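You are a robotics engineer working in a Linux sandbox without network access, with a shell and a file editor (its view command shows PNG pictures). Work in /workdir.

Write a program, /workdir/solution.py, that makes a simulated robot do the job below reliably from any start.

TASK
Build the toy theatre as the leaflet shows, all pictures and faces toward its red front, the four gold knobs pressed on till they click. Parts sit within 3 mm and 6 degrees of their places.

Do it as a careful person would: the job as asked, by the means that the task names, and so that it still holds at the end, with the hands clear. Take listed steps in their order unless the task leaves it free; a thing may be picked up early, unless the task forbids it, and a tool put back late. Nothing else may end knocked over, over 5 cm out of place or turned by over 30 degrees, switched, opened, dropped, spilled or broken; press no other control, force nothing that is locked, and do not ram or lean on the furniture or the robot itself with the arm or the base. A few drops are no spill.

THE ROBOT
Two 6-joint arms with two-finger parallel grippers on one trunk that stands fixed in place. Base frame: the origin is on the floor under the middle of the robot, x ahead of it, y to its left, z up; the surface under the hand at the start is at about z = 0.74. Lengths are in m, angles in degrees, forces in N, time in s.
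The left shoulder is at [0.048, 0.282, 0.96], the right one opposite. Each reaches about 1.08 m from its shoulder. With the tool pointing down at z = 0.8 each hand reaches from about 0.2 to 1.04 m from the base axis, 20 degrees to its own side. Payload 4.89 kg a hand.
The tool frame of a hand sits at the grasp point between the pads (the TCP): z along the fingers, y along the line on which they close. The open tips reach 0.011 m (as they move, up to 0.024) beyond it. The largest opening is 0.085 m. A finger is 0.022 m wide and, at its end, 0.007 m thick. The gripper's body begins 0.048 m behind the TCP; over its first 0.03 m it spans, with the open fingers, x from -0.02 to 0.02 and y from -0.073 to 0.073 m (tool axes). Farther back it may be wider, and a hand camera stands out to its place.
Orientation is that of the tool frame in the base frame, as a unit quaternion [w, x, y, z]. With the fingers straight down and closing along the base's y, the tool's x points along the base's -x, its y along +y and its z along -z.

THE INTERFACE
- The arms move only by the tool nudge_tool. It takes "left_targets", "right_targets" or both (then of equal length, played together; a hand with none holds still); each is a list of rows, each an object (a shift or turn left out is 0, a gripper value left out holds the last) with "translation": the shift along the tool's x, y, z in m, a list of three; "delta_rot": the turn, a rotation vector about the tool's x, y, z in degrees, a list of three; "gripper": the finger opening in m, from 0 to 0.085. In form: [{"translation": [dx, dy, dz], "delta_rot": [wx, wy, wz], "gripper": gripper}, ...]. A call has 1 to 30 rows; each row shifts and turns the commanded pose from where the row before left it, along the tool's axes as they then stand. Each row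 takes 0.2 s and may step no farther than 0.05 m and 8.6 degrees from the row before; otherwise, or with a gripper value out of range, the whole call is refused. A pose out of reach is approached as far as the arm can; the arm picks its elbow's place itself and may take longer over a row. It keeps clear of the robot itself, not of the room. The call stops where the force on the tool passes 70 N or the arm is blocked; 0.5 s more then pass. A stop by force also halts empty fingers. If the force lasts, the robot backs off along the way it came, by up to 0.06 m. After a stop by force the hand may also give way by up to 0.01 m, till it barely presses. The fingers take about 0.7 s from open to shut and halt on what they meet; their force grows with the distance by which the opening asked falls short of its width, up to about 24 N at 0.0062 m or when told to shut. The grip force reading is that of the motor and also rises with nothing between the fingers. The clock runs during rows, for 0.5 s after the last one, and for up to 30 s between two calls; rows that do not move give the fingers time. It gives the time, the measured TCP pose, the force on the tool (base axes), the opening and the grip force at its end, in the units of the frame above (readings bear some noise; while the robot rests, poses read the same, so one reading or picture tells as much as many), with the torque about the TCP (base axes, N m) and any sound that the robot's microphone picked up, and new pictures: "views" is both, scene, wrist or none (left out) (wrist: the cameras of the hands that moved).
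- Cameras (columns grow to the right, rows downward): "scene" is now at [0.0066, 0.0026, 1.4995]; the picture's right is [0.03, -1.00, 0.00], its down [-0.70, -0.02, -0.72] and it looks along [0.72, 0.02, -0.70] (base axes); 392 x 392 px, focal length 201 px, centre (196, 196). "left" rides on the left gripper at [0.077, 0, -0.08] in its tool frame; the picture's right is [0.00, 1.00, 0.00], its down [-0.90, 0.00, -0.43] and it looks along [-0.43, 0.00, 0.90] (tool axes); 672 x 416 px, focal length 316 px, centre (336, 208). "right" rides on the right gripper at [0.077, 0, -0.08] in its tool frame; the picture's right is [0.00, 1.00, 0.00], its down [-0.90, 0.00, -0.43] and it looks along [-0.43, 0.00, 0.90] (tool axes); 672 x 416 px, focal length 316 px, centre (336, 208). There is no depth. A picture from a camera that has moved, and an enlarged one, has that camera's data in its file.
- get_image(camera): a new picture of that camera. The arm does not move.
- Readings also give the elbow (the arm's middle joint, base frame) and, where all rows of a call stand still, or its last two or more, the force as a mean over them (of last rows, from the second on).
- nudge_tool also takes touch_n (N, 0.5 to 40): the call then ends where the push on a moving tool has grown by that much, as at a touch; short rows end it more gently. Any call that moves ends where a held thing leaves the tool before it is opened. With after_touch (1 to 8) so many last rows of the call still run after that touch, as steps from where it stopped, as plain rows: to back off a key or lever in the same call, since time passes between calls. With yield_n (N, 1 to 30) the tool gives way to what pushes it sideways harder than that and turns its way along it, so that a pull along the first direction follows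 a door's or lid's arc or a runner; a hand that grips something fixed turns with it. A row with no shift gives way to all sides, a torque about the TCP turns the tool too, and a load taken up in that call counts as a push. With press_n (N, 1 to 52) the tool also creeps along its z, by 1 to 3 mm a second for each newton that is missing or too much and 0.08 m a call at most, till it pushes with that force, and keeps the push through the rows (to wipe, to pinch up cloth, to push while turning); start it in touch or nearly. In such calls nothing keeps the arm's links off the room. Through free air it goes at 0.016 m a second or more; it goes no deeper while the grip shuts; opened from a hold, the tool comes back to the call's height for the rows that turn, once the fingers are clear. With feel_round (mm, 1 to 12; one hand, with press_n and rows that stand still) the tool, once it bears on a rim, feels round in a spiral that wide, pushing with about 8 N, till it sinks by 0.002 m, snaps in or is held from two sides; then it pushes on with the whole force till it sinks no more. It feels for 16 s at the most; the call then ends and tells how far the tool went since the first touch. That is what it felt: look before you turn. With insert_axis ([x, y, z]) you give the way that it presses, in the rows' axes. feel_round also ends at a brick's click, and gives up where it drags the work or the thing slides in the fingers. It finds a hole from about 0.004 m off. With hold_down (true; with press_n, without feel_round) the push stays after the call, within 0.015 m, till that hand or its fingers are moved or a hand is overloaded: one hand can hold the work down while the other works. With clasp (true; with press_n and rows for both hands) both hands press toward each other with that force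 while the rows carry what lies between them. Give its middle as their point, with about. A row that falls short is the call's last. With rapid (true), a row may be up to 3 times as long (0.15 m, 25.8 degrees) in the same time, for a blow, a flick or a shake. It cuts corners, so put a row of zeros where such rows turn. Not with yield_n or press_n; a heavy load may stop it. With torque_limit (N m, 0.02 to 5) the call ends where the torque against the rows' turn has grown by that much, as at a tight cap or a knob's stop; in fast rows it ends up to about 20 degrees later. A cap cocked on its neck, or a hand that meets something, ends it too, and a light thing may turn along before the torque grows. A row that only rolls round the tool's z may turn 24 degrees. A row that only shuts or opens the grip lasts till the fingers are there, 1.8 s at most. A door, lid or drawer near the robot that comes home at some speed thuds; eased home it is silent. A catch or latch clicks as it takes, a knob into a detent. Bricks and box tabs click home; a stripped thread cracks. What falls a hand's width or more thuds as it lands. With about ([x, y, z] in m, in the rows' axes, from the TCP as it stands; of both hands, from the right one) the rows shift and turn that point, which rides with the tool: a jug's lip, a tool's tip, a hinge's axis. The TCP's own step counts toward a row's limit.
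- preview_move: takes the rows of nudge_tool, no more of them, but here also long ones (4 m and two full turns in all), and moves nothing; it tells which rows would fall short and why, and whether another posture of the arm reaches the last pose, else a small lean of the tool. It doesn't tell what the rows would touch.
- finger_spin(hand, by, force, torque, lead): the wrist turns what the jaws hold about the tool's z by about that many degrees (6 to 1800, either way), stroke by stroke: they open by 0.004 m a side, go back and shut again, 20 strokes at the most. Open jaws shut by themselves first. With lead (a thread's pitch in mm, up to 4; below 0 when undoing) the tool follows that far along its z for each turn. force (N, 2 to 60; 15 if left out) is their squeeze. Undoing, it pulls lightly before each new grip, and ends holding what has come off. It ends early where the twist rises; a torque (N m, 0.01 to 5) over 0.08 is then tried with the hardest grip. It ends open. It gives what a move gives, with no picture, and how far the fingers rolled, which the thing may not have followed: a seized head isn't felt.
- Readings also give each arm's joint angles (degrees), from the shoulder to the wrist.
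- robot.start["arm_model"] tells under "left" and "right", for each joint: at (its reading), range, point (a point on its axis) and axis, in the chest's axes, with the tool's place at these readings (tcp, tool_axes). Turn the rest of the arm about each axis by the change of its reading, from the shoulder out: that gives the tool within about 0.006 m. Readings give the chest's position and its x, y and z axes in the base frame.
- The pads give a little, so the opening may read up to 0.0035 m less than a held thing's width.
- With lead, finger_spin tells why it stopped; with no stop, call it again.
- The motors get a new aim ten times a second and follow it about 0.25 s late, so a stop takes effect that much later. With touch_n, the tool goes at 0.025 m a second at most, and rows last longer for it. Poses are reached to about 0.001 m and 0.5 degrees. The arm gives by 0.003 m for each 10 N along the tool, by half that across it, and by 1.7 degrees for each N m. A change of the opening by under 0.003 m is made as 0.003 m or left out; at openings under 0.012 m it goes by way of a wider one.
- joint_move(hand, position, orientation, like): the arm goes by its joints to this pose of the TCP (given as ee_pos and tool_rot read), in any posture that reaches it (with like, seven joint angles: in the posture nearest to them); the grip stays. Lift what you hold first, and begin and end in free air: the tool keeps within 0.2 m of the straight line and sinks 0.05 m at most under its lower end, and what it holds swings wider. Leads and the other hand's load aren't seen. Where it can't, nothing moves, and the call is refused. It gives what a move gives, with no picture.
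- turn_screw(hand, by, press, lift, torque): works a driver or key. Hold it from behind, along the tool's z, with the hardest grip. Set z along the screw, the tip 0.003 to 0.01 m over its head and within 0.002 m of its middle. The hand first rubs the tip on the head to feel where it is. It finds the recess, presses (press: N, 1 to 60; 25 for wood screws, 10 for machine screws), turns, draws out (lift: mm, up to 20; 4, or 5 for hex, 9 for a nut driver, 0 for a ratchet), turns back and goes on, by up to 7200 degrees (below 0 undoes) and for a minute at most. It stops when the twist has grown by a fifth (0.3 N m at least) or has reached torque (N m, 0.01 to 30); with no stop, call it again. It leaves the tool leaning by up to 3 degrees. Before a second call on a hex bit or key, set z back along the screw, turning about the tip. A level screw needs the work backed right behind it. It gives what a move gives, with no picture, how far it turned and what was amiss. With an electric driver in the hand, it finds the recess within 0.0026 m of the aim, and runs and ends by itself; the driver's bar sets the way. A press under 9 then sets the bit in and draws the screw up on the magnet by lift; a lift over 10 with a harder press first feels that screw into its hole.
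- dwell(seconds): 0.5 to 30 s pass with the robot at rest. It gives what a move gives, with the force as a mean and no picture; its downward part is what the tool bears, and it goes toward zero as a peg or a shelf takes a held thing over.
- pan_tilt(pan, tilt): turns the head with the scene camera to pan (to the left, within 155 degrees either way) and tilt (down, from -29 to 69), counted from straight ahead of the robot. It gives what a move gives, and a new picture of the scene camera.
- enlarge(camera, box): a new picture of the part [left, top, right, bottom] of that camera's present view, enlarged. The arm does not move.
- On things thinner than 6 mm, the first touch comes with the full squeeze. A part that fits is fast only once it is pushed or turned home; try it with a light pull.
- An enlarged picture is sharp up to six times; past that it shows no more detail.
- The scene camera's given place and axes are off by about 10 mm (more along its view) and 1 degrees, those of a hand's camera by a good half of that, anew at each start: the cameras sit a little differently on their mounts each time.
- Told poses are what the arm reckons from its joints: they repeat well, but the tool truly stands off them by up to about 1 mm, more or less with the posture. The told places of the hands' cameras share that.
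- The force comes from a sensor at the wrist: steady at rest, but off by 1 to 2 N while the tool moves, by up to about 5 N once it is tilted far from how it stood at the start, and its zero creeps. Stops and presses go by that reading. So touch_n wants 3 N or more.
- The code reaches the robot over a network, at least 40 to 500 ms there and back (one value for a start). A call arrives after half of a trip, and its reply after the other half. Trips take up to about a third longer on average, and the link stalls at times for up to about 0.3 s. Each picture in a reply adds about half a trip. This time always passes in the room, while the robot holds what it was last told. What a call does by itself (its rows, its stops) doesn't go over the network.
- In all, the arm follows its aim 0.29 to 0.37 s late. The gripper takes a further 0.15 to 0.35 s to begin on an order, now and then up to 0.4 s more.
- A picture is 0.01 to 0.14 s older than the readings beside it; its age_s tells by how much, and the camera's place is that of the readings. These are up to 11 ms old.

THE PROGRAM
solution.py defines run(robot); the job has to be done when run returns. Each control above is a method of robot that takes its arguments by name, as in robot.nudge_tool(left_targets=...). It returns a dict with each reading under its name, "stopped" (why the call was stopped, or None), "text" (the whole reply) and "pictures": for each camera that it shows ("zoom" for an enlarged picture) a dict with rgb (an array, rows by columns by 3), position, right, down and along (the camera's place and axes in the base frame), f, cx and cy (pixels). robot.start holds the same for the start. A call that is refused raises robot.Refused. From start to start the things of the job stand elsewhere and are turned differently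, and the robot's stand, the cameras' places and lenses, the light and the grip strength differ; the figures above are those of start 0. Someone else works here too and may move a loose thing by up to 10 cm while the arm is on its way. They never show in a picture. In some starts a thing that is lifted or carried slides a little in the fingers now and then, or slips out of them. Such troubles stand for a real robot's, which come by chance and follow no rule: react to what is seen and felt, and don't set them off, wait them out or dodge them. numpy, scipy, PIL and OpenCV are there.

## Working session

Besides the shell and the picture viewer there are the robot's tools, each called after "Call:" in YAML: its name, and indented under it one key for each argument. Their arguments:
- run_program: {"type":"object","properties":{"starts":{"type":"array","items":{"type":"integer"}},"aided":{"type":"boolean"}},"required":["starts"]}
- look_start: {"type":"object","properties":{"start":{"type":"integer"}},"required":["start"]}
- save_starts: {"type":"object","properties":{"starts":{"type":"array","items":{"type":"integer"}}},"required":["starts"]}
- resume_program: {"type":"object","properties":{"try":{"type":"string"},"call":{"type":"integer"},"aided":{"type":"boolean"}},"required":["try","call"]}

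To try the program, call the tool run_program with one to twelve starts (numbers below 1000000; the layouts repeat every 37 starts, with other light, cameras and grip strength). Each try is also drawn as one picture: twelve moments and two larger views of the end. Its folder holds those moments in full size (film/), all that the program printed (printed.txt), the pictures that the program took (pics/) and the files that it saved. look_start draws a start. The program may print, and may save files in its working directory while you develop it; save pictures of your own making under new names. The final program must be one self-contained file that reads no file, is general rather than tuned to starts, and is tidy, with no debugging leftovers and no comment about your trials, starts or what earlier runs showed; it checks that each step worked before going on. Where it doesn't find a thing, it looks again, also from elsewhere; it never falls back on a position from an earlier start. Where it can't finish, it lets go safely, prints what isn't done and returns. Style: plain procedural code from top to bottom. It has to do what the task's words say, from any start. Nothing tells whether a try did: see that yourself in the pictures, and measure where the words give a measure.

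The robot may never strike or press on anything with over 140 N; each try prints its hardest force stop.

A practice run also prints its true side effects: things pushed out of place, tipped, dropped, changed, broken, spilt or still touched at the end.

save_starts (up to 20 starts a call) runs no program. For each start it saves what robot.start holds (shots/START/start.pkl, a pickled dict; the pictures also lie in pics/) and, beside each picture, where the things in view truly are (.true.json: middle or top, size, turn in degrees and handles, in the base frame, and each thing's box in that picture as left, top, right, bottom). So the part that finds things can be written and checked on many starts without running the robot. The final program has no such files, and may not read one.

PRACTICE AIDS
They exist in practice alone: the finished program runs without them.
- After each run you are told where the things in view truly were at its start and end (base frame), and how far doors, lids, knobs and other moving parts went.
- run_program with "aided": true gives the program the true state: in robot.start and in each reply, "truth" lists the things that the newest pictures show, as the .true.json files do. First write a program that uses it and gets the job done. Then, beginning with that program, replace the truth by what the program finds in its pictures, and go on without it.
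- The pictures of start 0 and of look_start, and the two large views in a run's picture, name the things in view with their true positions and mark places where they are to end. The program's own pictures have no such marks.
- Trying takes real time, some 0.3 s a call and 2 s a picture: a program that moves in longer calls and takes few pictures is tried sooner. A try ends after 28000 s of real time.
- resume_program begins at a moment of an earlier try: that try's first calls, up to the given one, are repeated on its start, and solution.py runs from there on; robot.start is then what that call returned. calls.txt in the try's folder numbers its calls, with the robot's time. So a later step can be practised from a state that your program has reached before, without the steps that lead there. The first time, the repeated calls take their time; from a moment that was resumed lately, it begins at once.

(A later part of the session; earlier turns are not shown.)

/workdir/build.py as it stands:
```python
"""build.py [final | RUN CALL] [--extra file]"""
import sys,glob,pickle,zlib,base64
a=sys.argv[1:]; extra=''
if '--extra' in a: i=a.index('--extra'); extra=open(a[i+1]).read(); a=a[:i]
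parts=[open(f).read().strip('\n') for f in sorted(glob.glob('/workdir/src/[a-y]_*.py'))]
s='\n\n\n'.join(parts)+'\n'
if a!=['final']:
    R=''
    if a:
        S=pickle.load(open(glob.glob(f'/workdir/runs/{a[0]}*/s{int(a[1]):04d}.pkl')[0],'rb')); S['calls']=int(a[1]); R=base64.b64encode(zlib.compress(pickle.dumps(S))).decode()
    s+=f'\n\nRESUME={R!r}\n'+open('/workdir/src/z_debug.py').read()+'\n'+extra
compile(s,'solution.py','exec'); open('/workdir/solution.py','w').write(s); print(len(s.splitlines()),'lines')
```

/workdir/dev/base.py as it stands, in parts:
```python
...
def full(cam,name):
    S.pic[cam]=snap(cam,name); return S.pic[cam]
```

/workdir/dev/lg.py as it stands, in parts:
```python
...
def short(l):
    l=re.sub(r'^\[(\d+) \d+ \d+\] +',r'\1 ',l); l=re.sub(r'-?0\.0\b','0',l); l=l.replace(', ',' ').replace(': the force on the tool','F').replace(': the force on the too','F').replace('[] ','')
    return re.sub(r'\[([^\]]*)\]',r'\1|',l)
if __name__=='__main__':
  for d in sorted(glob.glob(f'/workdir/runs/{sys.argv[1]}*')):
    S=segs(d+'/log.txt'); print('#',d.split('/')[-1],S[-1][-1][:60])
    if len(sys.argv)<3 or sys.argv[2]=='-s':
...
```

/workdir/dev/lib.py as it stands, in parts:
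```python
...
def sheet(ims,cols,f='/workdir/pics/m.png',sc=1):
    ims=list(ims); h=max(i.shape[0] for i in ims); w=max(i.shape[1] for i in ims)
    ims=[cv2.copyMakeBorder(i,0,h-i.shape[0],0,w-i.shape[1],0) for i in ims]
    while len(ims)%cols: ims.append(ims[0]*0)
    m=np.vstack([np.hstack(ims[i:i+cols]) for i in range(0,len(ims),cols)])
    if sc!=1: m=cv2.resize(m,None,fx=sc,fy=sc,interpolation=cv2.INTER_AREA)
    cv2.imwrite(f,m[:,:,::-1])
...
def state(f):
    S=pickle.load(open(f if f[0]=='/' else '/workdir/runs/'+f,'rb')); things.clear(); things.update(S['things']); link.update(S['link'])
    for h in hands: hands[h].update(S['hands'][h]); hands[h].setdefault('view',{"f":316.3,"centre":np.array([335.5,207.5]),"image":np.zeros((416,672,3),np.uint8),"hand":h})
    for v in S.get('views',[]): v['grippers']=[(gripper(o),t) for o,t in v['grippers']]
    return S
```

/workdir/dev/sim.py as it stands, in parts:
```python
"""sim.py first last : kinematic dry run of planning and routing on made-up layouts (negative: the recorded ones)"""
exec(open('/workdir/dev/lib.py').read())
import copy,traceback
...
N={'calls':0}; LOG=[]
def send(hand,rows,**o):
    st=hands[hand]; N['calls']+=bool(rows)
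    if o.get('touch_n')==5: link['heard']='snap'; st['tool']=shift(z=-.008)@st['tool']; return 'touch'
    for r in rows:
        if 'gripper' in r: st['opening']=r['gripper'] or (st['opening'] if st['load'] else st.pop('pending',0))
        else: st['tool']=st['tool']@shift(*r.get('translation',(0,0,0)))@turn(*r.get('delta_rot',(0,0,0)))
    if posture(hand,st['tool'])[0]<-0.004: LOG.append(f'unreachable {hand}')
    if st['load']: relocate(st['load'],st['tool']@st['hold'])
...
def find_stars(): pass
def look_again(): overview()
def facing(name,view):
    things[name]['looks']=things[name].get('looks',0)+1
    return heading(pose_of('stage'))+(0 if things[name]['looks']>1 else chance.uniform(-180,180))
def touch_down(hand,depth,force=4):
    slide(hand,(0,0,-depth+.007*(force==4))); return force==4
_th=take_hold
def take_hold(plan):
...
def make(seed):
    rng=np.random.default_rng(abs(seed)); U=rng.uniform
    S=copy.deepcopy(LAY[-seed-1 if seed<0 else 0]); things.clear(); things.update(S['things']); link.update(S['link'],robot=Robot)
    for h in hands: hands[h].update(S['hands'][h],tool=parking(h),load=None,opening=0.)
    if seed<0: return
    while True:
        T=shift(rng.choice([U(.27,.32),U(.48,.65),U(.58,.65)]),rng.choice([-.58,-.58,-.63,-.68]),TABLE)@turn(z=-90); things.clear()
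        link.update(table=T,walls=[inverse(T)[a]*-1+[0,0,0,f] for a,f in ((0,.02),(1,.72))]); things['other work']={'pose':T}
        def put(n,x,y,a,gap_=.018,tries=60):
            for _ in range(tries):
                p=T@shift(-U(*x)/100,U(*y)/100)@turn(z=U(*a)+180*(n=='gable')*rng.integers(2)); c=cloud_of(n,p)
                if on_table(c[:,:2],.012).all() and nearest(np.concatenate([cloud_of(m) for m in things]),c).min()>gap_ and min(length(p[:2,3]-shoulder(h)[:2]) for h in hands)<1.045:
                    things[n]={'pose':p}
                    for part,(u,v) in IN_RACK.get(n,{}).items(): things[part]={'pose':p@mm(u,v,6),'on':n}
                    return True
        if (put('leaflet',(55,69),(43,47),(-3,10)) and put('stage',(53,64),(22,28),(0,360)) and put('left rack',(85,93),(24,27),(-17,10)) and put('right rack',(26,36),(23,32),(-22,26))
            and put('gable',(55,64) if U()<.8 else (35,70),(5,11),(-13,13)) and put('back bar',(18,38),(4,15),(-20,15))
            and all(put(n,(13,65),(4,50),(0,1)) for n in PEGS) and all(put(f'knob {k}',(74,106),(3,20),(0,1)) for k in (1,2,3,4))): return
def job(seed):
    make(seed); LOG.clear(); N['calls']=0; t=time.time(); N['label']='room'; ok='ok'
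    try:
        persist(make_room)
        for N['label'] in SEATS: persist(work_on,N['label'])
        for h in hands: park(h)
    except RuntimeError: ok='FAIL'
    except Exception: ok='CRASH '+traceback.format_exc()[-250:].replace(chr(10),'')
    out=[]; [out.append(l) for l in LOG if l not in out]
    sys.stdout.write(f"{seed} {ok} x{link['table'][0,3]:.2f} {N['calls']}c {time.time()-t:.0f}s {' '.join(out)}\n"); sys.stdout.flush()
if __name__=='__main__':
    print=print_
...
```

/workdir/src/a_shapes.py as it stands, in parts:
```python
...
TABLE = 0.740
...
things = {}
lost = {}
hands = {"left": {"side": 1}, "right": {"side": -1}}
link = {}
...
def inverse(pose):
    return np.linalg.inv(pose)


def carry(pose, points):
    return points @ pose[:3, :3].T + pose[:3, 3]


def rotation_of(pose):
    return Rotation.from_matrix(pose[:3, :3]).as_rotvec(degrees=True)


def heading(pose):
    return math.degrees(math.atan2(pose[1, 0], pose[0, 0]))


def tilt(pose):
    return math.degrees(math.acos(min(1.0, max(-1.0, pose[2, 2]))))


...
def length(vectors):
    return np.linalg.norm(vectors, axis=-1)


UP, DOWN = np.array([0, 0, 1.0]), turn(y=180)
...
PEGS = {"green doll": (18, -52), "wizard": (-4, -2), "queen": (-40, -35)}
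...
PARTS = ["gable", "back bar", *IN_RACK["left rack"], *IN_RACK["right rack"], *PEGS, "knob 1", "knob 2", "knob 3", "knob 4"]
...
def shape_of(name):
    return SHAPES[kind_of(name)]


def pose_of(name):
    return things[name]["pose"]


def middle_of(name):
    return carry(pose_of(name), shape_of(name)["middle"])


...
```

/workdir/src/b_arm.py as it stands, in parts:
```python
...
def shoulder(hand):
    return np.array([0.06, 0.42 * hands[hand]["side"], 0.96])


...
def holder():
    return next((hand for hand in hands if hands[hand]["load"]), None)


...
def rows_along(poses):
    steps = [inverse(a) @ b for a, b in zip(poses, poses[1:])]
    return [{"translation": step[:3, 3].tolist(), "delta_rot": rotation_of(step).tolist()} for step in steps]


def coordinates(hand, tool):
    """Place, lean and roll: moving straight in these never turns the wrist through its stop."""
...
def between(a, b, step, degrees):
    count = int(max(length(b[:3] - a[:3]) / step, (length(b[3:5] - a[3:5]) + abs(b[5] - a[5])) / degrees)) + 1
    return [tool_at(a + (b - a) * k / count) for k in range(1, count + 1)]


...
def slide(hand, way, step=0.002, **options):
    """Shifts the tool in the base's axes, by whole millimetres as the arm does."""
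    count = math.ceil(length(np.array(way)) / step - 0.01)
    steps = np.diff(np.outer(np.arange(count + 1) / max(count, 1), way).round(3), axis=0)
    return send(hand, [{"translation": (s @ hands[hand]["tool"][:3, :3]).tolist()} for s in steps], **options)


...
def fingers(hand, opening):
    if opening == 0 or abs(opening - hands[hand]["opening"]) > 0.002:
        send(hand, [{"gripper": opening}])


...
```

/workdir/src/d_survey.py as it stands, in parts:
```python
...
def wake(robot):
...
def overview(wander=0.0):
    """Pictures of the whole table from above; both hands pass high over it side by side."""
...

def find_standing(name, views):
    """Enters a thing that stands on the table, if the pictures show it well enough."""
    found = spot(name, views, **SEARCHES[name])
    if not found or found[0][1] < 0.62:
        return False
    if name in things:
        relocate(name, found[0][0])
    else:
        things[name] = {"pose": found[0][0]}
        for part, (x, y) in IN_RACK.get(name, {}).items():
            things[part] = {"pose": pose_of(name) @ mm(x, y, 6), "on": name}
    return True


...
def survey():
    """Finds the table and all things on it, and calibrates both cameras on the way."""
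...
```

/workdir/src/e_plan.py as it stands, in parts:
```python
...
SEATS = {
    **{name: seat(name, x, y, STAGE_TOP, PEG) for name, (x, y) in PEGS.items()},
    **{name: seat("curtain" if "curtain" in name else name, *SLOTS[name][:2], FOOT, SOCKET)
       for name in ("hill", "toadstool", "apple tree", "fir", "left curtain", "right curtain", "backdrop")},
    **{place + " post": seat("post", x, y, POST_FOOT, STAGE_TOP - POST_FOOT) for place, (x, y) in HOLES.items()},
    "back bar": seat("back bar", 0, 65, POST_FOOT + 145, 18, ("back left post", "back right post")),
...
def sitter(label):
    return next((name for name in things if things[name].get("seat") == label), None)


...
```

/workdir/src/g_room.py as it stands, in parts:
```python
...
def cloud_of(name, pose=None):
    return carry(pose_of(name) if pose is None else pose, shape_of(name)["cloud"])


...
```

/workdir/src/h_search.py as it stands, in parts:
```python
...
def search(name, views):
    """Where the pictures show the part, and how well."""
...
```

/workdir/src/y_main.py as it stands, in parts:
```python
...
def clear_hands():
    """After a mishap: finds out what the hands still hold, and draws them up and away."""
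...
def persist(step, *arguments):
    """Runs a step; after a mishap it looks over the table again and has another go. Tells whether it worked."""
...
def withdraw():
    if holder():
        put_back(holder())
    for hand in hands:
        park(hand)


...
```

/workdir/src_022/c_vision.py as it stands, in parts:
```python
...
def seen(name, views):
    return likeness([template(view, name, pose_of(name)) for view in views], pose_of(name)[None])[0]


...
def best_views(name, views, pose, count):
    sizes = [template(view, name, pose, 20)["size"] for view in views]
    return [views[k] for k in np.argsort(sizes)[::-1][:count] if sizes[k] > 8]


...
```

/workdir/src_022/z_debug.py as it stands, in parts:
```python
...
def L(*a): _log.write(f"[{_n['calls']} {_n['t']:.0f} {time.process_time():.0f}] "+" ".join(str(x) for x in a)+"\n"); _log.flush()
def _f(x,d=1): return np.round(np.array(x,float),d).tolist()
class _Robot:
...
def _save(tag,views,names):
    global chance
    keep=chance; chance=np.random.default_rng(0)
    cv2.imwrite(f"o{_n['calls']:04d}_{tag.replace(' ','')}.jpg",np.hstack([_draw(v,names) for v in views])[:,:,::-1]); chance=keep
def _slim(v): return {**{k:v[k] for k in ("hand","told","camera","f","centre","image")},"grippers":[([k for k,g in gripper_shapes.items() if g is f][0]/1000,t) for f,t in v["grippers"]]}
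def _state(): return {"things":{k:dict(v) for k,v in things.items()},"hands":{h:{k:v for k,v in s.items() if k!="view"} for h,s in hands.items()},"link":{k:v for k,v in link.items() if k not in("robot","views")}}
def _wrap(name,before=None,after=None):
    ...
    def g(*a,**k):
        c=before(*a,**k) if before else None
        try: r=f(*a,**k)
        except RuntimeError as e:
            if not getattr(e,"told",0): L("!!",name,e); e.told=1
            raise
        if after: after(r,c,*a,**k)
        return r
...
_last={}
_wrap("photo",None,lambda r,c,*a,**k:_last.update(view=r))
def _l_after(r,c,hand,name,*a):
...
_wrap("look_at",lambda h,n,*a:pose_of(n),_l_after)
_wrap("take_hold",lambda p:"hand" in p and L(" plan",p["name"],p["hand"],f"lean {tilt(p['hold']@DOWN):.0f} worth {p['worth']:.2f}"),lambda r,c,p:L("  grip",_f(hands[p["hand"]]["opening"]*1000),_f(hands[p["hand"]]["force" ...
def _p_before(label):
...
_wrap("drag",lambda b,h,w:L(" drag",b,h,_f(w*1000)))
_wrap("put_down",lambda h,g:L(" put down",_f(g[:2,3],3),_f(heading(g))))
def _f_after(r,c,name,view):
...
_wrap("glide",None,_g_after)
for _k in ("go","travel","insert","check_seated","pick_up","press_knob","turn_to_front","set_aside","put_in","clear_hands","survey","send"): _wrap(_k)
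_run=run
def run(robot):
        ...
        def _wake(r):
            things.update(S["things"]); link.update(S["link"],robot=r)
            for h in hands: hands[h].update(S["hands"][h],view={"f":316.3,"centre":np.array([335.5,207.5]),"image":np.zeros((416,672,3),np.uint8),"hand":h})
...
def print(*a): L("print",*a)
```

```bash
cd /workdir; python3 - <<'EOF'
s=open('src/z_debug.py').read()
s=s.replace('''        except RuntimeError as e:
            if not getattr(e,"told",0): L("!!",name,e); e.told=1
            raise''','''        except Exception as e:
            if not getattr(e,"told",0):
                L("!!",name,e if isinstance(e,RuntimeError) else "Traceback "+" / ".join(traceback.format_exc().splitlines()[-7:])[:700]); e.told=1
            raise''')
s=s.replace('''f"lean {tilt(p['hold']@DOWN):.0f} worth {p['worth']:.2f}")''','''f"lean {tilt(pose_of(p['name'])@p['reach']@DOWN):.0f} worth {p['worth']:.2f} w {p['width']}"+" loose"*(not p['firm'])+" shallow"*bool(p.get('shallow')))''')
s=s.replace('''_wrap("put_down",lambda h,g:L(" put down",_f(g[:2,3],3),_f(heading(g))))''','''_wrap("put_down",lambda h,g:L(" put down",_f(g[:2,3],3),_f(heading(g)),"tilt",_f(tilt(g),0),"lean",_f(tilt(g@inverse(hands[h]["hold"])@DOWN),0)))
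def _truth(mid):
    T=[t for ts in _n.get("truth",[]) for t in ts if "centre" in t]
    if T:
        t=min(T[::-1],key=lambda t:length(np.array(t["centre"])-mid)); return t["name"],_f((mid-t["centre"])*1000)
def _s_after(r,c,name,views):
    L(f"  search {name} {len(views)}v {r[1]:.2f}",_f(carry(r[0],shape_of(name)["middle"]),3),"up",_f(r[0][2,:3],2))
_wrap("search",None,_s_after)
def _e_before(name,views,pose): pickle.dump({**_state(),"views":[_slim(v) for v in views],"name":name,"pose":pose},open(f"e{_n['calls']:04d}.pkl","wb"))
def _e_after(r,c,name,views,pose):
    L("  enter",name,{k:v for k,v in things[name].items() if k!="pose"},_f(middle_of(name),3),"up",_f(pose_of(name)[2,:3],2),"low",_f(1000*(cloud_of(name)[:,2].min()-TABLE)),_truth(middle_of(name)))
    _save("enter"+name,best_views(name,views,pose,3),[name])
_wrap("enter",_e_before,_e_after)
_wrap("look_for",None,lambda r,c,name,views:name in things or (L("  not found",name),pickle.dump({**_state(),"views":[_slim(v) for v in views],"name":name},open(f"n{_n['calls']:04d}.pkl","wb"))))
_wrap("take_up",lambda n,l:(L(" take up",n),pickle.dump({**_state(),"args":(n,l)},open(f"t{_n['calls']:04d}.pkl","wb"))))
_wrap("hand_over",lambda g,l:(L(" hand over from",g),pickle.dump({**_state(),"args":(g,l)},open(f"h{_n['calls']:04d}.pkl","wb"))))
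_wrap("put_back",lambda h:(L(" put back",h),pickle.dump({**_state(),"args":(h,)},open(f"b{_n['calls']:04d}.pkl","wb"))))
def _h_after(r,c,giver):
    name=hands[giver]["load"]; d=inverse(c)@pose_of(name); V=_last["views"][-2:]
    L(f"  in hand {seen(name,V):.2f}",_f(d[:3,3]*1000),_f(rotation_of(d)),_truth(middle_of(name))); _save("hand"+name,V,[name])
    pickle.dump({**_state(),"views":[_slim(v) for v in V],"args":(giver,c)},open(f"i{_n['calls']:04d}.pkl","wb"))
_wrap("measure_in_hand",lambda g:pose_of(hands[g]["load"]),_h_after)''')
s=s.replace('''lambda r,c,*a,**k:_last.update(view=r))''','''lambda r,c,*a,**k:_last.update(view=r,views=_last.get("views",[])[-3:]+[r]))''')
s=s.replace('''"set_aside","put_in","clear_hands"''','''"set_aside","fetch","loose_takes","best_move","move","clear_hands"''')
s=s.replace('''def _state(): return {''','''def _state(): return {"lost":dict(lost),''')
s=s.replace('''things.update(S["things"]); link''','''things.update(S["things"]); lost.update(S.get("lost",{})); link''')
open('src/z_debug.py','w').write(s)
s=open('dev/lib.py').read()
s=s.replace("things.update(S['things']); link.update(S['link'])\n    for h in hands: hands[h].update(S['hands'][h]); hands[h].setdefault","things.update(S['things']); link.update(S['link']); lost.update(S.get('lost',{}))\n    for h in hands: hands[h].update(S['hands'][h]); hands[h].setdefault")
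open('dev/lib.py','w').write(s)
s=open('dev/sim.py').read()
s=s.replace("def touch_down(hand,depth,force=4):\n    slide(hand,(0,0,-depth+.007*(force==4))); return force==4","def touch_down(hand,depth,force=4,up=UP):\n    slide(hand,up*(-depth+.007*(force==4))); return force==4")
s=s.replace("link.update(S['link'],robot=Robot)","link.update(S['link'],robot=Robot,tried=[],part=None)")
s=s.replace("for N['label'] in SEATS: persist(work_on,N['label'])","for N['label'] in SEATS:\n            if not persist(work_on,N['label']): raise RuntimeError")
s=s.replace("def look_again(): overview()","""def look_again():
    overview()
    for n in list(GONE): look_for(n,[])
GONE={}
def lose(name): GONE[name]=things.pop(name)
def look_for(name,views): things[name]=GONE.pop(name)
def measure_in_hand(g): LOG.append('handover')""")
open('dev/sim.py','w').write(s)
EOF
cat > dev/x_drop.py <<'EOF'
_insert=insert; _D={}
def insert(hand,label):
    if not _D:
        rng=_D["rng"]=np.random.default_rng(int(abs(hands["left"]["true"][0,3])*1e7)); K=list(SEATS)
        _D["drop"]=set([rng.choice(K[:3]),*rng.choice(K[3:10],3,replace=False),rng.choice(K[10:14]),rng.choice(K[14:16]),rng.choice(K[16:])])
        L("drops",sorted(map(str,_D["drop"])))
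    if label not in _D["drop"]: return _insert(hand,label)
    _D["drop"].remove(label); _glide=glide; name=hands[hand]["load"]
    def dropping(h,*stops,**k):
        if h!=hand: return _glide(h,*stops,**k)
        ends=[coordinates(hand,p) for p in (hands[hand]["tool"],*stops)]
        path=[p for a,b in zip(ends,ends[1:]) for p in between(a,b,.04,8)]; n=int(_D["rng"].uniform(0,1)**2*len(path))+1
        send(hand,rows_along([hands[hand]["tool"],*path[:n]])); where=middle_of(name); hands[hand]["load"]=None
        fingers(hand,hands[hand]["opening"]+.010); L(" DROPPED",name,_f(where,3),n,len(path))
        raise RuntimeError("practice drop")
    globals()["glide"]=dropping
    try: _insert(hand,label)
    finally: globals()["glide"]=_glide
def turn_to_front(name): pass
def _run(robot):
    wake(robot); survey(); persist(make_room)
    for label in SEATS:
        if not all(map(sitter,SEATS[label]["on"])) or "knob" in label and not (sitter("gable") and sitter("back bar")): continue
        if not persist(work_on,label):
            L("GAVE UP",label)
            try: clear_hands()
            except Exception: pass
            if holder(): break
            for n in [n for n in PARTS if n not in things or things[n].get("fallen")]: PARTS.remove(n)
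            if _D.setdefault("fails",0)>0: break
            _D["fails"]+=1
    withdraw()
EOF
cd dev; (timeout 550 python3 sim.py 0 5 23 9 73 > s1.txt 2>&1 &); timeout 500 python3 sim.py 0 -1 -2 -3; cat s1.txt
```

```text
-1 ok x0.49 316c 76s 
-2 ok x0.53 306c 78s 
5 FAIL x0.62 129c 100s !wizard: no hand can get at the wizard where it liesTraceback (most recent call last):
  File "/workdir/dev/sim.py", line 75, in <module>
    for seed in (range(int(sys.argv[1]),int(sys.argv[2])) if len(sys.argv)==3 else map(int,sys.argv[2:] or sys.argv[1:])): job(seed)
                                                                                                                           ~~~^^^^^^
  File "/workdir/dev/sim.py", line 63, in job
    make(seed); LOG.clear(); N['calls']=0; t=time.time(); N['label']='room'; ok='ok'
    ~~~~^^^^^^
  File "/workdir/dev/sim.py", line 46, in make
    S=copy.deepcopy(LAY[-seed-1 if seed<0 else 0]); things.clear(); things.update(S['things']); link.update(S['link'],robot=Robot,tried=[],part=None)
                    ~~~^^^^^^^^^^^^^^^^^^^^^^^^^^
KeyError: 2
```

```bash
cd /workdir/dev; sleep 100; cat s1.txt; cat > v12.py <<'EOF'
import sys
src=open('/workdir/dev/sim.py').read().split("if __name__")[0]; exec(src)
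ims=[]
for seed in map(int,sys.argv[1:]):
    make(seed); im=np.full((500,700,3),255,np.uint8)
    def px(p): return (int(350-p[1]*500),int(500-(p[0]-.3)*500))
    for n in things:
        for p in cloud_of(n)[::3]: cv2.circle(im,px(p),0,(0,0,0) if n not in PEGS else (255,0,0),-1)
        if n in PEGS: cv2.putText(im,n[0],px(pose_of(n)[:3,3]+[0,-.02,0]),0,.5,(255,0,0))
    for h in hands: cv2.circle(im,px(shoulder(h)),500,(0,200,0))
    ims.append(im)
sheet(ims,2)
EOF
python3 v12.py 5 23 9 73
```

```text
5 FAIL x0.62 129c 100s !wizard: no hand can get at the wizard where it lies
23 FAIL x0.59 116c 80s !wizard: no hand can get at the wizard where it lies
9 FAIL x0.62 299c 69s !backdrop: no hand can get at the backdrop where it lies
```

View /workdir/pics/m.png

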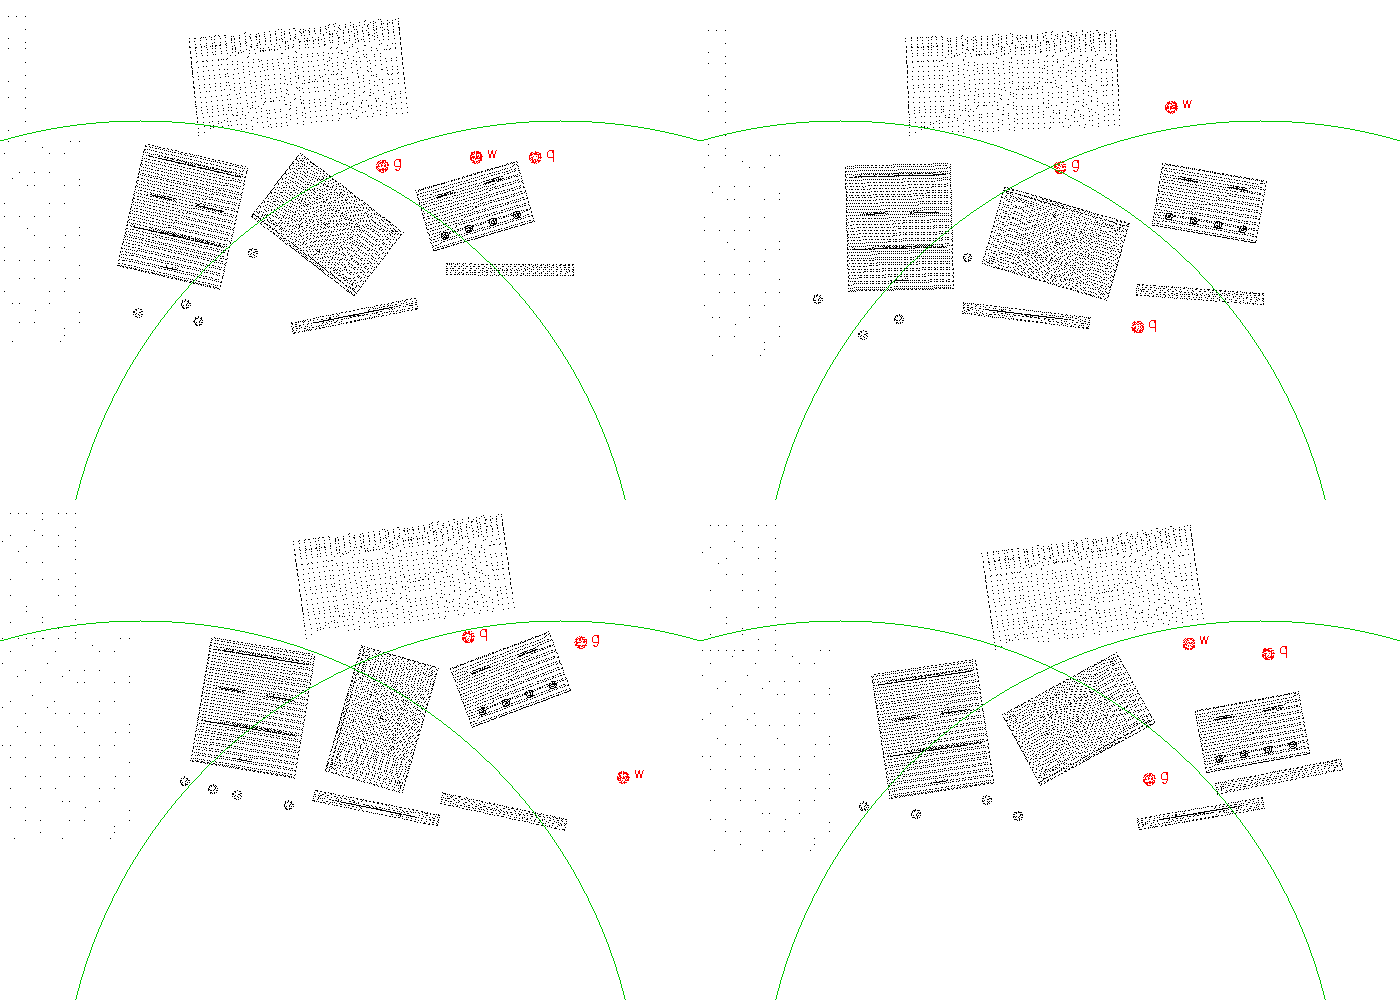

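```bash
cd /workdir; pkill -f sim.py; python3 build.py --extra dev/x_drop.py
```

```text
2569 lines
```

Call:
run_program:
  starts: [37,38,39,40,43,44]
  aided: true

```text
start 37: the program ran to its end; ended at 1419 s after 878 calls; force stops 0; side effects: none; picture: runs/023_start37/film.png
truly, at the start (base frame, m): theatre stage middle [0.707, 0.018, 0.758], turned -96.0 degrees; toadstool flat middle [0.638, 0.339, 0.774], turned -96.0 degrees; hill flat middle [0.702, 0.332, 0.773], turned -96.0 degrees; fir tree flat middle [0.775, 0.375, 0.801], turned -96.0 degrees; apple tree flat middle [0.764, 0.275, 0.8], turned -96.0 degrees; castle backdrop middle [0.844, 0.317, 0.808], turned -96.0 degrees; curtain flat middle [0.786, -0.221, 0.812], turned -81.0 degrees; curtain flat middle [0.801, -0.32, 0.812], turned -81.0 degrees; peg doll middle [0.628, -0.38, 0.767], turned -161.0 degrees; peg doll middle [0.634, -0.206, 0.772], turned -160.0 degrees; peg doll middle [0.87, -0.342, 0.766], turned -72.0 degrees; theatre post middle [0.7, -0.209, 0.827], turned -81.0 degrees; theatre post middle [0.707, -0.258, 0.827], turned -81.0 degrees; theatre post middle [0.715, -0.308, 0.827], turned -81.0 degrees; theatre post middle [0.723, -0.357, 0.827], turned -81.0 degrees; star gable middle [0.562, 0.0, 0.766], turned -79.0 degrees
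truly, at the end (base frame, m): theatre stage middle [0.707, 0.018, 0.758], turned -96.0 degrees; toadstool flat middle [0.677, -0.037, 0.78], turned -96.0 degrees; hill flat middle [0.741, 0.014, 0.779], turned -96.0 degrees; fir tree flat middle [0.722, 0.083, 0.807], turned -96.0 degrees; apple tree flat middle [0.708, -0.048, 0.806], turned -96.0 degrees; castle backdrop middle [0.84, 0.32, 0.808], turned -96.0 degrees; curtain flat middle [0.727, -0.194, 0.814], turned -76.0 degrees; curtain flat middle [0.801, -0.32, 0.812], turned -81.0 degrees; peg doll middle [0.677, 0.062, 0.793], turned 118.0 degrees; peg doll middle [0.707, 0.022, 0.798], turned -131.0 degrees; peg doll middle [0.654, 0.005, 0.792], turned -101.0 degrees; theatre post middle [0.69, -0.211, 0.828], turned -83.0 degrees; theatre post middle [0.708, -0.258, 0.827], turned -81.0 degrees; theatre post middle [0.715, -0.307, 0.827], turned -81.0 degrees; theatre post middle [0.723, -0.357, 0.827], turned -81.0 degrees; star gable middle [0.562, 0.0, 0.766], turned -79.0 degrees

start 38: the program ran to its end; ended at 4518 s after 2565 calls; force stops 0; side effects: none; picture: runs/023_start38/film.png
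truly, at the start (base frame, m): theatre stage middle [0.799, 0.01, 0.758], turned 0.0 degrees; toadstool flat middle [0.7, 0.307, 0.774], turned -96.0 degrees; hill flat middle [0.765, 0.3, 0.773], turned -96.0 degrees; fir tree flat middle [0.837, 0.342, 0.801], turned -96.0 degrees; apple tree flat middle [0.826, 0.243, 0.8], turned -96.0 degrees; castle backdrop middle [0.906, 0.284, 0.808], turned -96.0 degrees; curtain flat middle [0.845, -0.276, 0.812], turned -94.0 degrees; curtain flat middle [0.837, -0.375, 0.812], turned -94.0 degrees; peg doll middle [0.827, -0.15, 0.767], turned -96.0 degrees; peg doll middle [0.679, -0.246, 0.772], turned -67.0 degrees; peg doll middle [0.728, -0.107, 0.766], turned 38.0 degrees; theatre post middle [0.763, -0.245, 0.827], turned -94.0 degrees; theatre post middle [0.76, -0.295, 0.827], turned -94.0 degrees; theatre post middle [0.756, -0.344, 0.827], turned -94.0 degrees; theatre post middle [0.752, -0.394, 0.827], turned -94.0 degrees; star gable middle [0.585, -0.017, 0.766], turned -94.0 degrees
truly, at the end (base frame, m): theatre stage middle [0.802, 0.009, 0.758], turned 0.0 degrees; toadstool flat middle [0.86, -0.014, 0.78], turned 0.0 degrees; hill flat middle [0.801, 0.043, 0.779], turned 0.0 degrees; fir tree flat middle [0.736, 0.016, 0.807], turned 0.0 degrees; apple tree flat middle [0.868, 0.019, 0.806], turned 0.0 degrees; castle backdrop middle [0.802, 0.07, 0.814], turned 0.0 degrees; curtain flat middle [0.72, -0.053, 0.818], turned 0.0 degrees; curtain flat middle [0.885, -0.049, 0.818], turned 0.0 degrees; peg doll middle [0.762, -0.026, 0.793], turned -85.0 degrees; peg doll middle [0.798, 0.008, 0.798], turned -113.0 degrees; peg doll middle [0.82, -0.042, 0.792], turned 97.0 degrees; theatre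 post middle [0.917, 0.075, 0.827], turned -12.0 degrees; theatre post middle [0.687, -0.057, 0.827], turned -149.0 degrees; theatre post middle [0.917, -0.055, 0.827], turned -105.0 degrees; theatre post middle [0.687, 0.074, 0.827], turned -74.0 degrees; star gable middle [0.803, -0.056, 0.917], turned 0.0 degrees

start 39: the program ran to its end; ended at 5058 s after 2211 calls; force stops 0; side effects: none; picture: runs/023_start39/film.png
truly, at the start (base frame, m): theatre stage middle [0.893, 0.047, 0.758], turned 94.0 degrees; toadstool flat middle [0.768, 0.33, 0.774], turned -97.0 degrees; hill flat middle [0.833, 0.322, 0.773], turned -97.0 degrees; fir tree flat middle [0.906, 0.364, 0.801], turned -97.0 degrees; apple tree flat middle [0.893, 0.264, 0.8], turned -97.0 degrees; castle backdrop middle [0.974, 0.305, 0.808], turned -97.0 degrees; curtain flat middle [1.001, -0.232, 0.812], turned -95.0 degrees; curtain flat middle [0.993, -0.332, 0.812], turned -95.0 degrees; peg doll middle [0.763, -0.276, 0.767], turned -8.0 degrees; peg doll middle [0.829, -0.33, 0.772], turned 101.0 degrees; peg doll middle [0.906, -0.136, 0.766], turned -29.0 degrees; theatre post middle [0.92, -0.2, 0.827], turned -95.0 degrees; theatre post middle [0.916, -0.25, 0.827], turned -95.0 degrees; theatre post middle [0.912, -0.3, 0.827], turned -95.0 degrees; theatre post middle [0.907, -0.35, 0.827], turned -95.0 degrees; star gable middle [0.718, -0.017, 0.766], turned 65.0 degrees
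truly, at the end (base frame, m): theatre stage middle [0.745, -0.071, 0.758], turned 84.0 degrees; toadstool flat middle [0.775, -0.016, 0.78], turned 85.0 degrees; hill flat middle [0.711, -0.068, 0.779], turned 84.0 degrees; fir tree flat middle [0.774, -0.159, 0.768], turned 56.0 degrees; apple tree flat middle [0.792, 0.269, 0.76], turned -114.0 degrees; castle backdrop middle [0.933, 0.309, 0.808], turned -97.0 degrees; curtain flat middle [0.979, -0.25, 0.812], turned -106.0 degrees; curtain flat middle [0.951, -0.346, 0.812], turned -106.0 degrees; peg doll middle [0.776, -0.115, 0.793], turned -95.0 degrees; peg doll middle [0.746, -0.076, 0.798], turned -72.0 degrees; peg doll middle [0.799, -0.059, 0.792], turned 55.0 degrees; theatre post middle [0.904, -0.202, 0.827], turned -106.0 degrees; theatre post middle [0.89, -0.25, 0.827], turned -106.0 degrees; theatre post middle [0.876, -0.298, 0.828], turned -93.0 degrees; theatre post middle [0.862, -0.346, 0.827], turned -106.0 degrees; star gable middle [0.828, -0.445, 0.766], turned -60.0 degrees

start 40: the program ran to its end; ended at 3004 s after 1625 calls; force stops 0; side effects: none; picture: runs/023_start40/film.png
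truly, at the start (base frame, m): theatre stage middle [0.835, -0.005, 0.758], turned 177.0 degrees; toadstool flat middle [0.743, 0.333, 0.774], turned -87.0 degrees; hill flat middle [0.808, 0.336, 0.773], turned -87.0 degrees; fir tree flat middle [0.873, 0.389, 0.801], turned -87.0 degrees; apple tree flat middle [0.878, 0.289, 0.8], turned -87.0 degrees; castle backdrop middle [0.95, 0.343, 0.808], turned -87.0 degrees; curtain flat middle [0.92, -0.207, 0.812], turned -85.0 degrees; curtain flat middle [0.929, -0.306, 0.812], turned -85.0 degrees; peg doll middle [0.722, -0.454, 0.767], turned -111.0 degrees; peg doll middle [0.788, -0.414, 0.772], turned 52.0 degrees; peg doll middle [0.884, -0.427, 0.766], turned 63.0 degrees; theatre post middle [0.835, -0.189, 0.827], turned -85.0 degrees; theatre post middle [0.839, -0.239, 0.827], turned -85.0 degrees; theatre post middle [0.844, -0.289, 0.827], turned -85.0 degrees; theatre post middle [0.848, -0.339, 0.827], turned -85.0 degrees; star gable middle [0.653, 0.019, 0.766], turned -99.0 degrees
truly, at the end (base frame, m): theatre stage middle [0.761, -0.024, 0.758], turned 177.0 degrees; toadstool flat middle [0.704, 0.003, 0.78], turned 178.0 degrees; hill flat middle [0.759, -0.059, 0.779], turned 177.0 degrees; fir tree flat middle [0.826, -0.035, 0.807], turned 177.0 degrees; apple tree flat middle [0.695, -0.031, 0.806], turned 177.0 degrees; castle backdrop middle [0.757, -0.091, 0.814], turned 177.0 degrees; curtain flat middle [0.847, 0.036, 0.818], turned 177.0 degrees; curtain flat middle [0.68, 0.039, 0.818], turned 177.0 degrees; peg doll middle [0.802, 0.008, 0.793], turned 143.0 degrees; peg doll middle [0.788, -0.281, 0.751], turned 1.0 degrees; peg doll middle [0.745, 0.028, 0.792], turned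 45.0 degrees; theatre post middle [0.83, -0.181, 0.828], turned -82.0 degrees; theatre post middle [0.643, -0.084, 0.827], turned -36.0 degrees; theatre post middle [0.879, 0.035, 0.827], turned -114.0 degrees; theatre post middle [0.873, -0.095, 0.827], turned -123.0 degrees; star gable middle [0.621, 0.215, 0.766], turned -90.0 degrees

start 43: the program ran to its end; ended at 5472 s after 3058 calls; force stops 0; side effects: none; picture: runs/023_start43/film.png
truly, at the start (base frame, m): theatre stage middle [0.552, 0.009, 0.758], turned -83.0 degrees; hill flat middle [0.496, 0.335, 0.773], turned -97.0 degrees; fir tree flat middle [0.569, 0.376, 0.801], turned -97.0 degrees; apple tree flat middle [0.556, 0.277, 0.8], turned -97.0 degrees; castle backdrop middle [0.637, 0.317, 0.808], turned -97.0 degrees; curtain flat middle [0.558, -0.232, 0.812], turned -90.0 degrees; curtain flat middle [0.559, -0.332, 0.812], turned -90.0 degrees; peg doll middle [0.765, -0.346, 0.767], turned -17.0 degrees; peg doll middle [0.351, -0.437, 0.772], turned -32.0 degrees; peg doll middle [0.373, -0.29, 0.766], turned -48.0 degrees; theatre post middle [0.475, -0.208, 0.827], turned -90.0 degrees; theatre post middle [0.475, -0.258, 0.827], turned -90.0 degrees; theatre post middle [0.475, -0.308, 0.827], turned -90.0 degrees; theatre post middle [0.476, -0.358, 0.827], turned -90.0 degrees; star gable middle [0.386, 0.032, 0.766], turned -91.0 degrees; back bar middle [0.327, -0.197, 0.745], turned 90.0 degrees
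truly, at the end (base frame, m): theatre stage middle [0.552, 0.009, 0.758], turned -83.0 degrees; toadstool flat middle [0.535, -0.051, 0.78], turned -83.0 degrees; hill flat middle [0.585, 0.013, 0.779], turned -83.0 degrees; apple tree flat middle [0.567, -0.056, 0.806], turned -83.0 degrees; castle backdrop middle [0.612, 0.017, 0.814], turned -83.0 degrees; curtain flat middle [0.48, 0.083, 0.818], turned -83.0 degrees; curtain flat middle [0.501, -0.081, 0.818], turned -83.0 degrees; peg doll middle [0.512, 0.044, 0.793], turned -99.0 degrees; peg doll middle [0.549, 0.013, 0.798], turned -39.0 degrees; peg doll middle [0.502, -0.016, 0.792], turned -78.0 degrees; theatre post middle [0.602, 0.132, 0.827], turned 22.0 degrees; theatre post middle [0.631, -0.097, 0.827], turned -131.0 degrees; theatre post middle [0.502, -0.113, 0.827], turned -173.0 degrees; theatre post middle [0.473, 0.115, 0.827], turned -113.0 degrees; star gable middle [0.488, 0.001, 0.917], turned -83.0 degrees; back bar middle [0.617, 0.017, 0.896], turned 97.0 degrees

start 44: the program ran to its end; ended at 963 s after 552 calls; force stops 0; side effects: th doll pink is still touched; picture: runs/023_start44/film.png
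truly, at the start (base frame, m): theatre stage middle [0.894, 0.034, 0.758], turned 102.0 degrees; toadstool flat middle [0.788, 0.31, 0.774], turned -93.0 degrees; hill flat middle [0.853, 0.307, 0.773], turned -93.0 degrees; fir tree flat middle [0.923, 0.354, 0.801], turned -93.0 degrees; apple tree flat middle [0.918, 0.254, 0.8], turned -93.0 degrees; castle backdrop middle [0.995, 0.301, 0.808], turned -93.0 degrees; curtain flat middle [0.962, -0.252, 0.812], turned -110.0 degrees; curtain flat middle [0.927, -0.346, 0.812], turned -110.0 degrees; peg doll middle [0.715, -0.244, 0.767], turned -161.0 degrees; peg doll middle [1.075, -0.244, 0.772], turned -135.0 degrees; peg doll middle [0.857, -0.433, 0.766], turned 94.0 degrees; theatre post middle [0.893, -0.2, 0.827], turned -110.0 degrees; theatre post middle [0.875, -0.247, 0.827], turned -110.0 degrees; theatre post middle [0.858, -0.294, 0.827], turned -110.0 degrees; theatre post middle [0.84, -0.34, 0.827], turned -110.0 degrees; star gable middle [0.707, 0.042, 0.766], turned -103.0 degrees
truly, at the end (base frame, m): theatre stage middle [0.751, -0.015, 0.758], turned 102.0 degrees; toadstool flat middle [0.747, 0.313, 0.774], turned -93.0 degrees; hill flat middle [0.81, 0.31, 0.773], turned -93.0 degrees; fir tree flat middle [0.878, 0.357, 0.801], turned -93.0 degrees; apple tree flat middle [0.874, 0.257, 0.8], turned -93.0 degrees; castle backdrop middle [0.95, 0.303, 0.808], turned -93.0 degrees; curtain flat middle [0.948, -0.226, 0.812], turned -115.0 degrees; curtain flat middle [0.905, -0.316, 0.812], turned -115.0 degrees; peg doll middle [0.465, -0.362, 1.081], turned -86.0 degrees; peg doll middle [0.754, -0.019, 0.798], turned 177.0 degrees; peg doll middle [0.798, 0.013, 0.792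], turned 21.0 degrees; theatre post middle [0.881, -0.167, 0.827], turned -115.0 degrees; theatre post middle [0.859, -0.211, 0.828], turned -110.0 degrees; theatre post middle [0.838, -0.257, 0.827], turned -115.0 degrees; theatre post middle [0.817, -0.302, 0.827], turned -115.0 degrees; star gable middle [0.667, -0.28, 0.766], turned -90.0 degrees
TRACEBACK
```

```bash
cd /workdir/dev; cat > lr.py <<'EOF'
"""lr.py RUN [from to]: only the lines that matter for recovery"""
import sys,glob,re
from lg import short
lo,hi=(int(sys.argv[2]),int(sys.argv[3])) if len(sys.argv)>3 else (0,1e9)
for d in sorted(glob.glob(f'/workdir/runs/{sys.argv[1]}*')):
    print('#',d.split('/')[-1]); prev=None; head=''
    for l in open(d+'/log.txt').read().splitlines():
        m=re.match(r'\[(\d+) ',l)
        if m and not lo<=int(m[1])<=hi: continue
        if '] == ' in l: head=l; continue
        if re.search(r'!!|DROPPED|enter|not found|take up|hand over|put back|put down|in hand|GAVE|loose|shallow|rror',l) and 'practice' not in l or (len(sys.argv)>3 and re.search('search|plan|grip|stop|look |short',l)):
            if head: print(short(head)); head=''
            print(short(l).replace("{'fallen': True}",'fallen').replace("{'fallen': False}",'standing').replace("'","")[:170])
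EOF
python3 lr.py 023_start37; python3 lr.py 023_start44;python3 lr.py 023_start38; for d in ../runs/023*; do tail -1 $d/log.txt; done
```

```text
# 023_start37
85 == wizard
100 DROPPED wizard 0.707 0.021 0.861| 9 10
152 enter wizard {on: stage seat: wizard done: False} 0.706 0.022 0.798| up 0 0 1.0| low 25.5 (peg doll 0.2 -0.3 -0.5|)
180 == hill
195 DROPPED hill 0.737 0.053 0.896| 10 13
247 enter hill fallen 0.723 0.042 0.79| up 0 0.53 0.85| low 26.0 (hill flat -0.5 -0.1 0.2|)
247 == hill
247 take up hill
328 == fir
343 DROPPED fir 0.772 0.375 0.874| 1 10
392 enter fir fallen 0.779 0.339 0.802| up -0.71 -0.17 0.68| low 17.0 (fir tree flat -0.4 -1.3 4.4|)
392 == fir
392 take up fir
404 !! pick_up the fir slipped out
475 enter fir fallen 0.79 0.348 0.805| up -0.54 -0.33 0.78| low 17.0 (fir tree flat -0.3 -1.5 2.3|)
475 == fir
475 take up fir
505 == left curtain
519 DROPPED curtain 1 0.767 -0.187 0.96| 4 15
588 enter curtain 1 fallen 0.801 -0.32 0.813| up 0.01 -0.05 1.0| low 7.3 (curtain flat 0.4 -0.5 1.2|)
588 == left curtain
588 take up curtain 1
588 !! take_up no hand can get at the curtain 1 where it lies
614 == left curtain
614 take up curtain 1
614 !! take_up no hand can get at the curtain 1 where it lies
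640 == left curtain
640 take up curtain 1
640 !! take_up no hand can get at the curtain 1 where it lies
666 == left curtain
666 take up curtain 1
666 !! take_up no hand can get at the curtain 1 where it lies
692 == left curtain
692 take up curtain 1
692 !! take_up no hand can get at the curtain 1 where it lies
718 == left curtain
718 take up curtain 1
718 !! take_up no hand can get at the curtain 1 where it lies
718 GAVE UP left curtain
720 == right curtain
720 take up curtain 1
720 !! take_up no hand can get at the curtain 1 where it lies
746 == right curtain
746 take up curtain 1
746 !! take_up no hand can get at the curtain 1 where it lies
772 == right curtain
772 take up curtain 1
772 !! take_up no hand can get at the curtain 1 where it lies
798 == right curtain
798 take up curtain 1
798 !! take_up no hand can get at the curtain 1 where it lies
824 == right curtain
824 take up curtain 1
824 !! take_up no hand can get at the curtain 1 where it lies
850 == right curtain
850 take up curtain 1
850 !! take_up no hand can get at the curtain 1 where it lies
876 == right curtain
876 take up curtain 1
876 !! take_up no hand can get at the curtain 1 where it lies
876 GAVE UP right curtain
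# 023_start44
56 == room
66 put down 0.665 -0.28| 90 tilt 0 lean 0
85 put down 0.665 0.2| 0 tilt 0 lean 0
122 !! take_hold the fingers missed the stage
156 == room
164 !! take_hold the fingers missed the back bar
216 enter back bar standing 0.764 -0.306 0.745| up 0 0 1.0| low 0 (peg doll 48.5 -62.0 -21.9|)
216 == room
225 put down 0.785 -0.415| 120 tilt 0 lean 12.0
276 == wizard
287 put down 0.92 -0.415| -60 tilt 0 lean 36.0
324 == queen
336 DROPPED queen 0.778 -0.088 0.856| 10 13
392 enter queen fallen 0.811 -0.118 0.777| up 1.0 0 -0.09| low 26.0 (peg doll 0.4 -0.5 0.9|)
392 == queen
392 take up queen
392 plan queen right lean 0 worth 0.97 w 24 loose
402 hand over from right
410 in hand 0.72 -0.8 0.4 1.0| -0.7 2.9 5.7| (peg doll -0.2 -0.4 0.6|)
413 in hand 0.65 0 -0.9 0.4| -0.5 -0.2 -1.4| (peg doll -0.6 0.3 0.8|)
416 !! hand_over the left hand met something on its way to the queen
446 == queen
446 hand over from right
446 !! hand_over the hands find no way to pass the queen
472 == queen
472 put back right
472 !! put_back no place to put the queen down
498 == queen
498 put back right
498 !! put_back no place to put the queen down
524 == queen
524 put back right
524 !! put_back no place to put the queen down
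550 == queen
550 put back right
550 !! put_back no place to put the queen down
550 GAVE UP queen
552 put back right
552 !! put_back no place to put the queen down
    raise RuntimeError(f"no place to put the {name} down")
RuntimeError: no place to put the queen down
# 023_start38
115 == queen
128 DROPPED queen 0.777 -0.057 0.856| 5 7
182 enter queen standing 0.778 -0.057 0.794| up 0 0 1.0| low 26.0 (peg doll 0.6 0.4 0.5|)
182 == queen
192 put down 0.71 -0.16| -45.0 tilt 0 lean 0
231 == hill
243 DROPPED hill 0.774 0.19 0.871| 8 17
297 enter hill fallen 0.733 0.169 0.768| up 0 1.0 0| low 26.0 (hill flat 0.3 -1.4 4.0|)
297 == hill
297 take up hill
297 plan hill left lean 0 worth 0.98 w 53.5 loose
308 hand over from left
316 in hand 0.63 -1.1 -3.9 0.1| -0.8 -0.3 2.4| (hill flat -0.4 -0.6 0.5|)
319 in hand 0.65 0.3 1.3 0.2| 1.8 0 0.1| (hill flat 0 -0.6 0.9|)
435 == fir
447 DROPPED fir 0.77 0.116 0.874| 10 15
501 enter fir fallen 0.797 0.153 0.752| up -0.02 -0.98 0.2| low 0 (fir tree flat 1.7 -0.1 -0.5|)
501 == fir
501 take up fir
501 plan fir left lean 1 worth 0.83 w 43 loose
512 hand over from left
520 in hand 0.91 0.1 -0.4 -0.3| 0.3 -0.3 -0.6| (fir tree flat 0.3 -0.8 0.9|)
524 in hand 0.89 -0.1 0.1 0.1| 0 0 -0.4| (fir tree flat 0.4 -0.9 1.0|)
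552 == left curtain
566 DROPPED curtain 1 0.739 -0.087 0.885| 12 15
620 enter curtain 1 fallen 0.739 -0.086 0.806| up 0 0 1.0| low 0 (curtain flat 0.7 0 0|)
620 == left curtain
620 take up curtain 1
710 == back left post
725 DROPPED post 1 0.764 -0.245 0.966| 3 19
797 enter post 1 {on: right rack seat: None done: True} 0.766 -0.245 0.828| up -0.01 -0.01 1.0| low 6.5 (theatre post 1.2 -0.1 0.1|)
918 == back bar
934 DROPPED back bar 0.614 -0.327 0.812| 1 19
986 enter back bar standing 0.612 -0.326 0.745| up 0 0 1.0| low 0 (theatre post -75.1 -270.3 -81.9|)
1095 == back right knob
1108 DROPPED knob 2 0.919 0.075 0.947| 14 15
1260 not found knob 2
1260 == back right knob
1372 enter knob 2 standing 0.945 0.024 0.75| up 0 0 1.0| low 0 (apple tree flat 76.8 5.2 -56.0|)
1372 == front left knob
1381 !! take_hold the fingers missed the knob 4
1433 enter knob 2 standing 0.562 0.295 0.75| up 0 0 1.0| low 0 (theatre post -125.1 221.3 -77.0|)
1562 not found knob 4
1562 == front left knob
1712 enter knob 4 fallen 0.683 0.305 0.767| up 0.99 0 0.1| low 17.5 (theatre post -4.4 231.1 -60.1|)
1712 == front right knob
1712 take up knob 4
1721 !! take_hold the fingers missed the knob 4
1795 enter knob 4 standing 0.686 0.309 0.75| up 0 0.01 1.0| low 0 (theatre post -1.3 234.6 -76.9|)
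1795 == front right knob
1803 !! take_hold the fingers missed the knob 4
1962 not found knob 4
1962 == front right knob
1962 !! fetch the part for the front right knob was not found
1962 print Mishap: the part for the front right knob was not found
2114 not found knob 4
2114 == front right knob
2114 !! fetch the part for the front right knob was not found
2114 print Mishap: the part for the front right knob was not found
2256 not found knob 4
2256 == front right knob
2256 !! fetch the part for the front right knob was not found
2256 print Mishap: the part for the front right knob was not found
2411 not found knob 4
2411 == front right knob
2411 !! fetch the part for the front right knob was not found
2411 print Mishap: the part for the front right knob was not found
2563 not found knob 4
2563 == front right knob
2563 !! fetch the part for the front right knob was not found
2563 print Mishap: the part for the front right knob was not found
2563 GAVE UP front right knob
[878 1419 373] end
[2565 4518 1135] end
[2211 5058 1512] end
[1625 3004 829] end
[3058 5472 1090] end
[552 963 170] end
```

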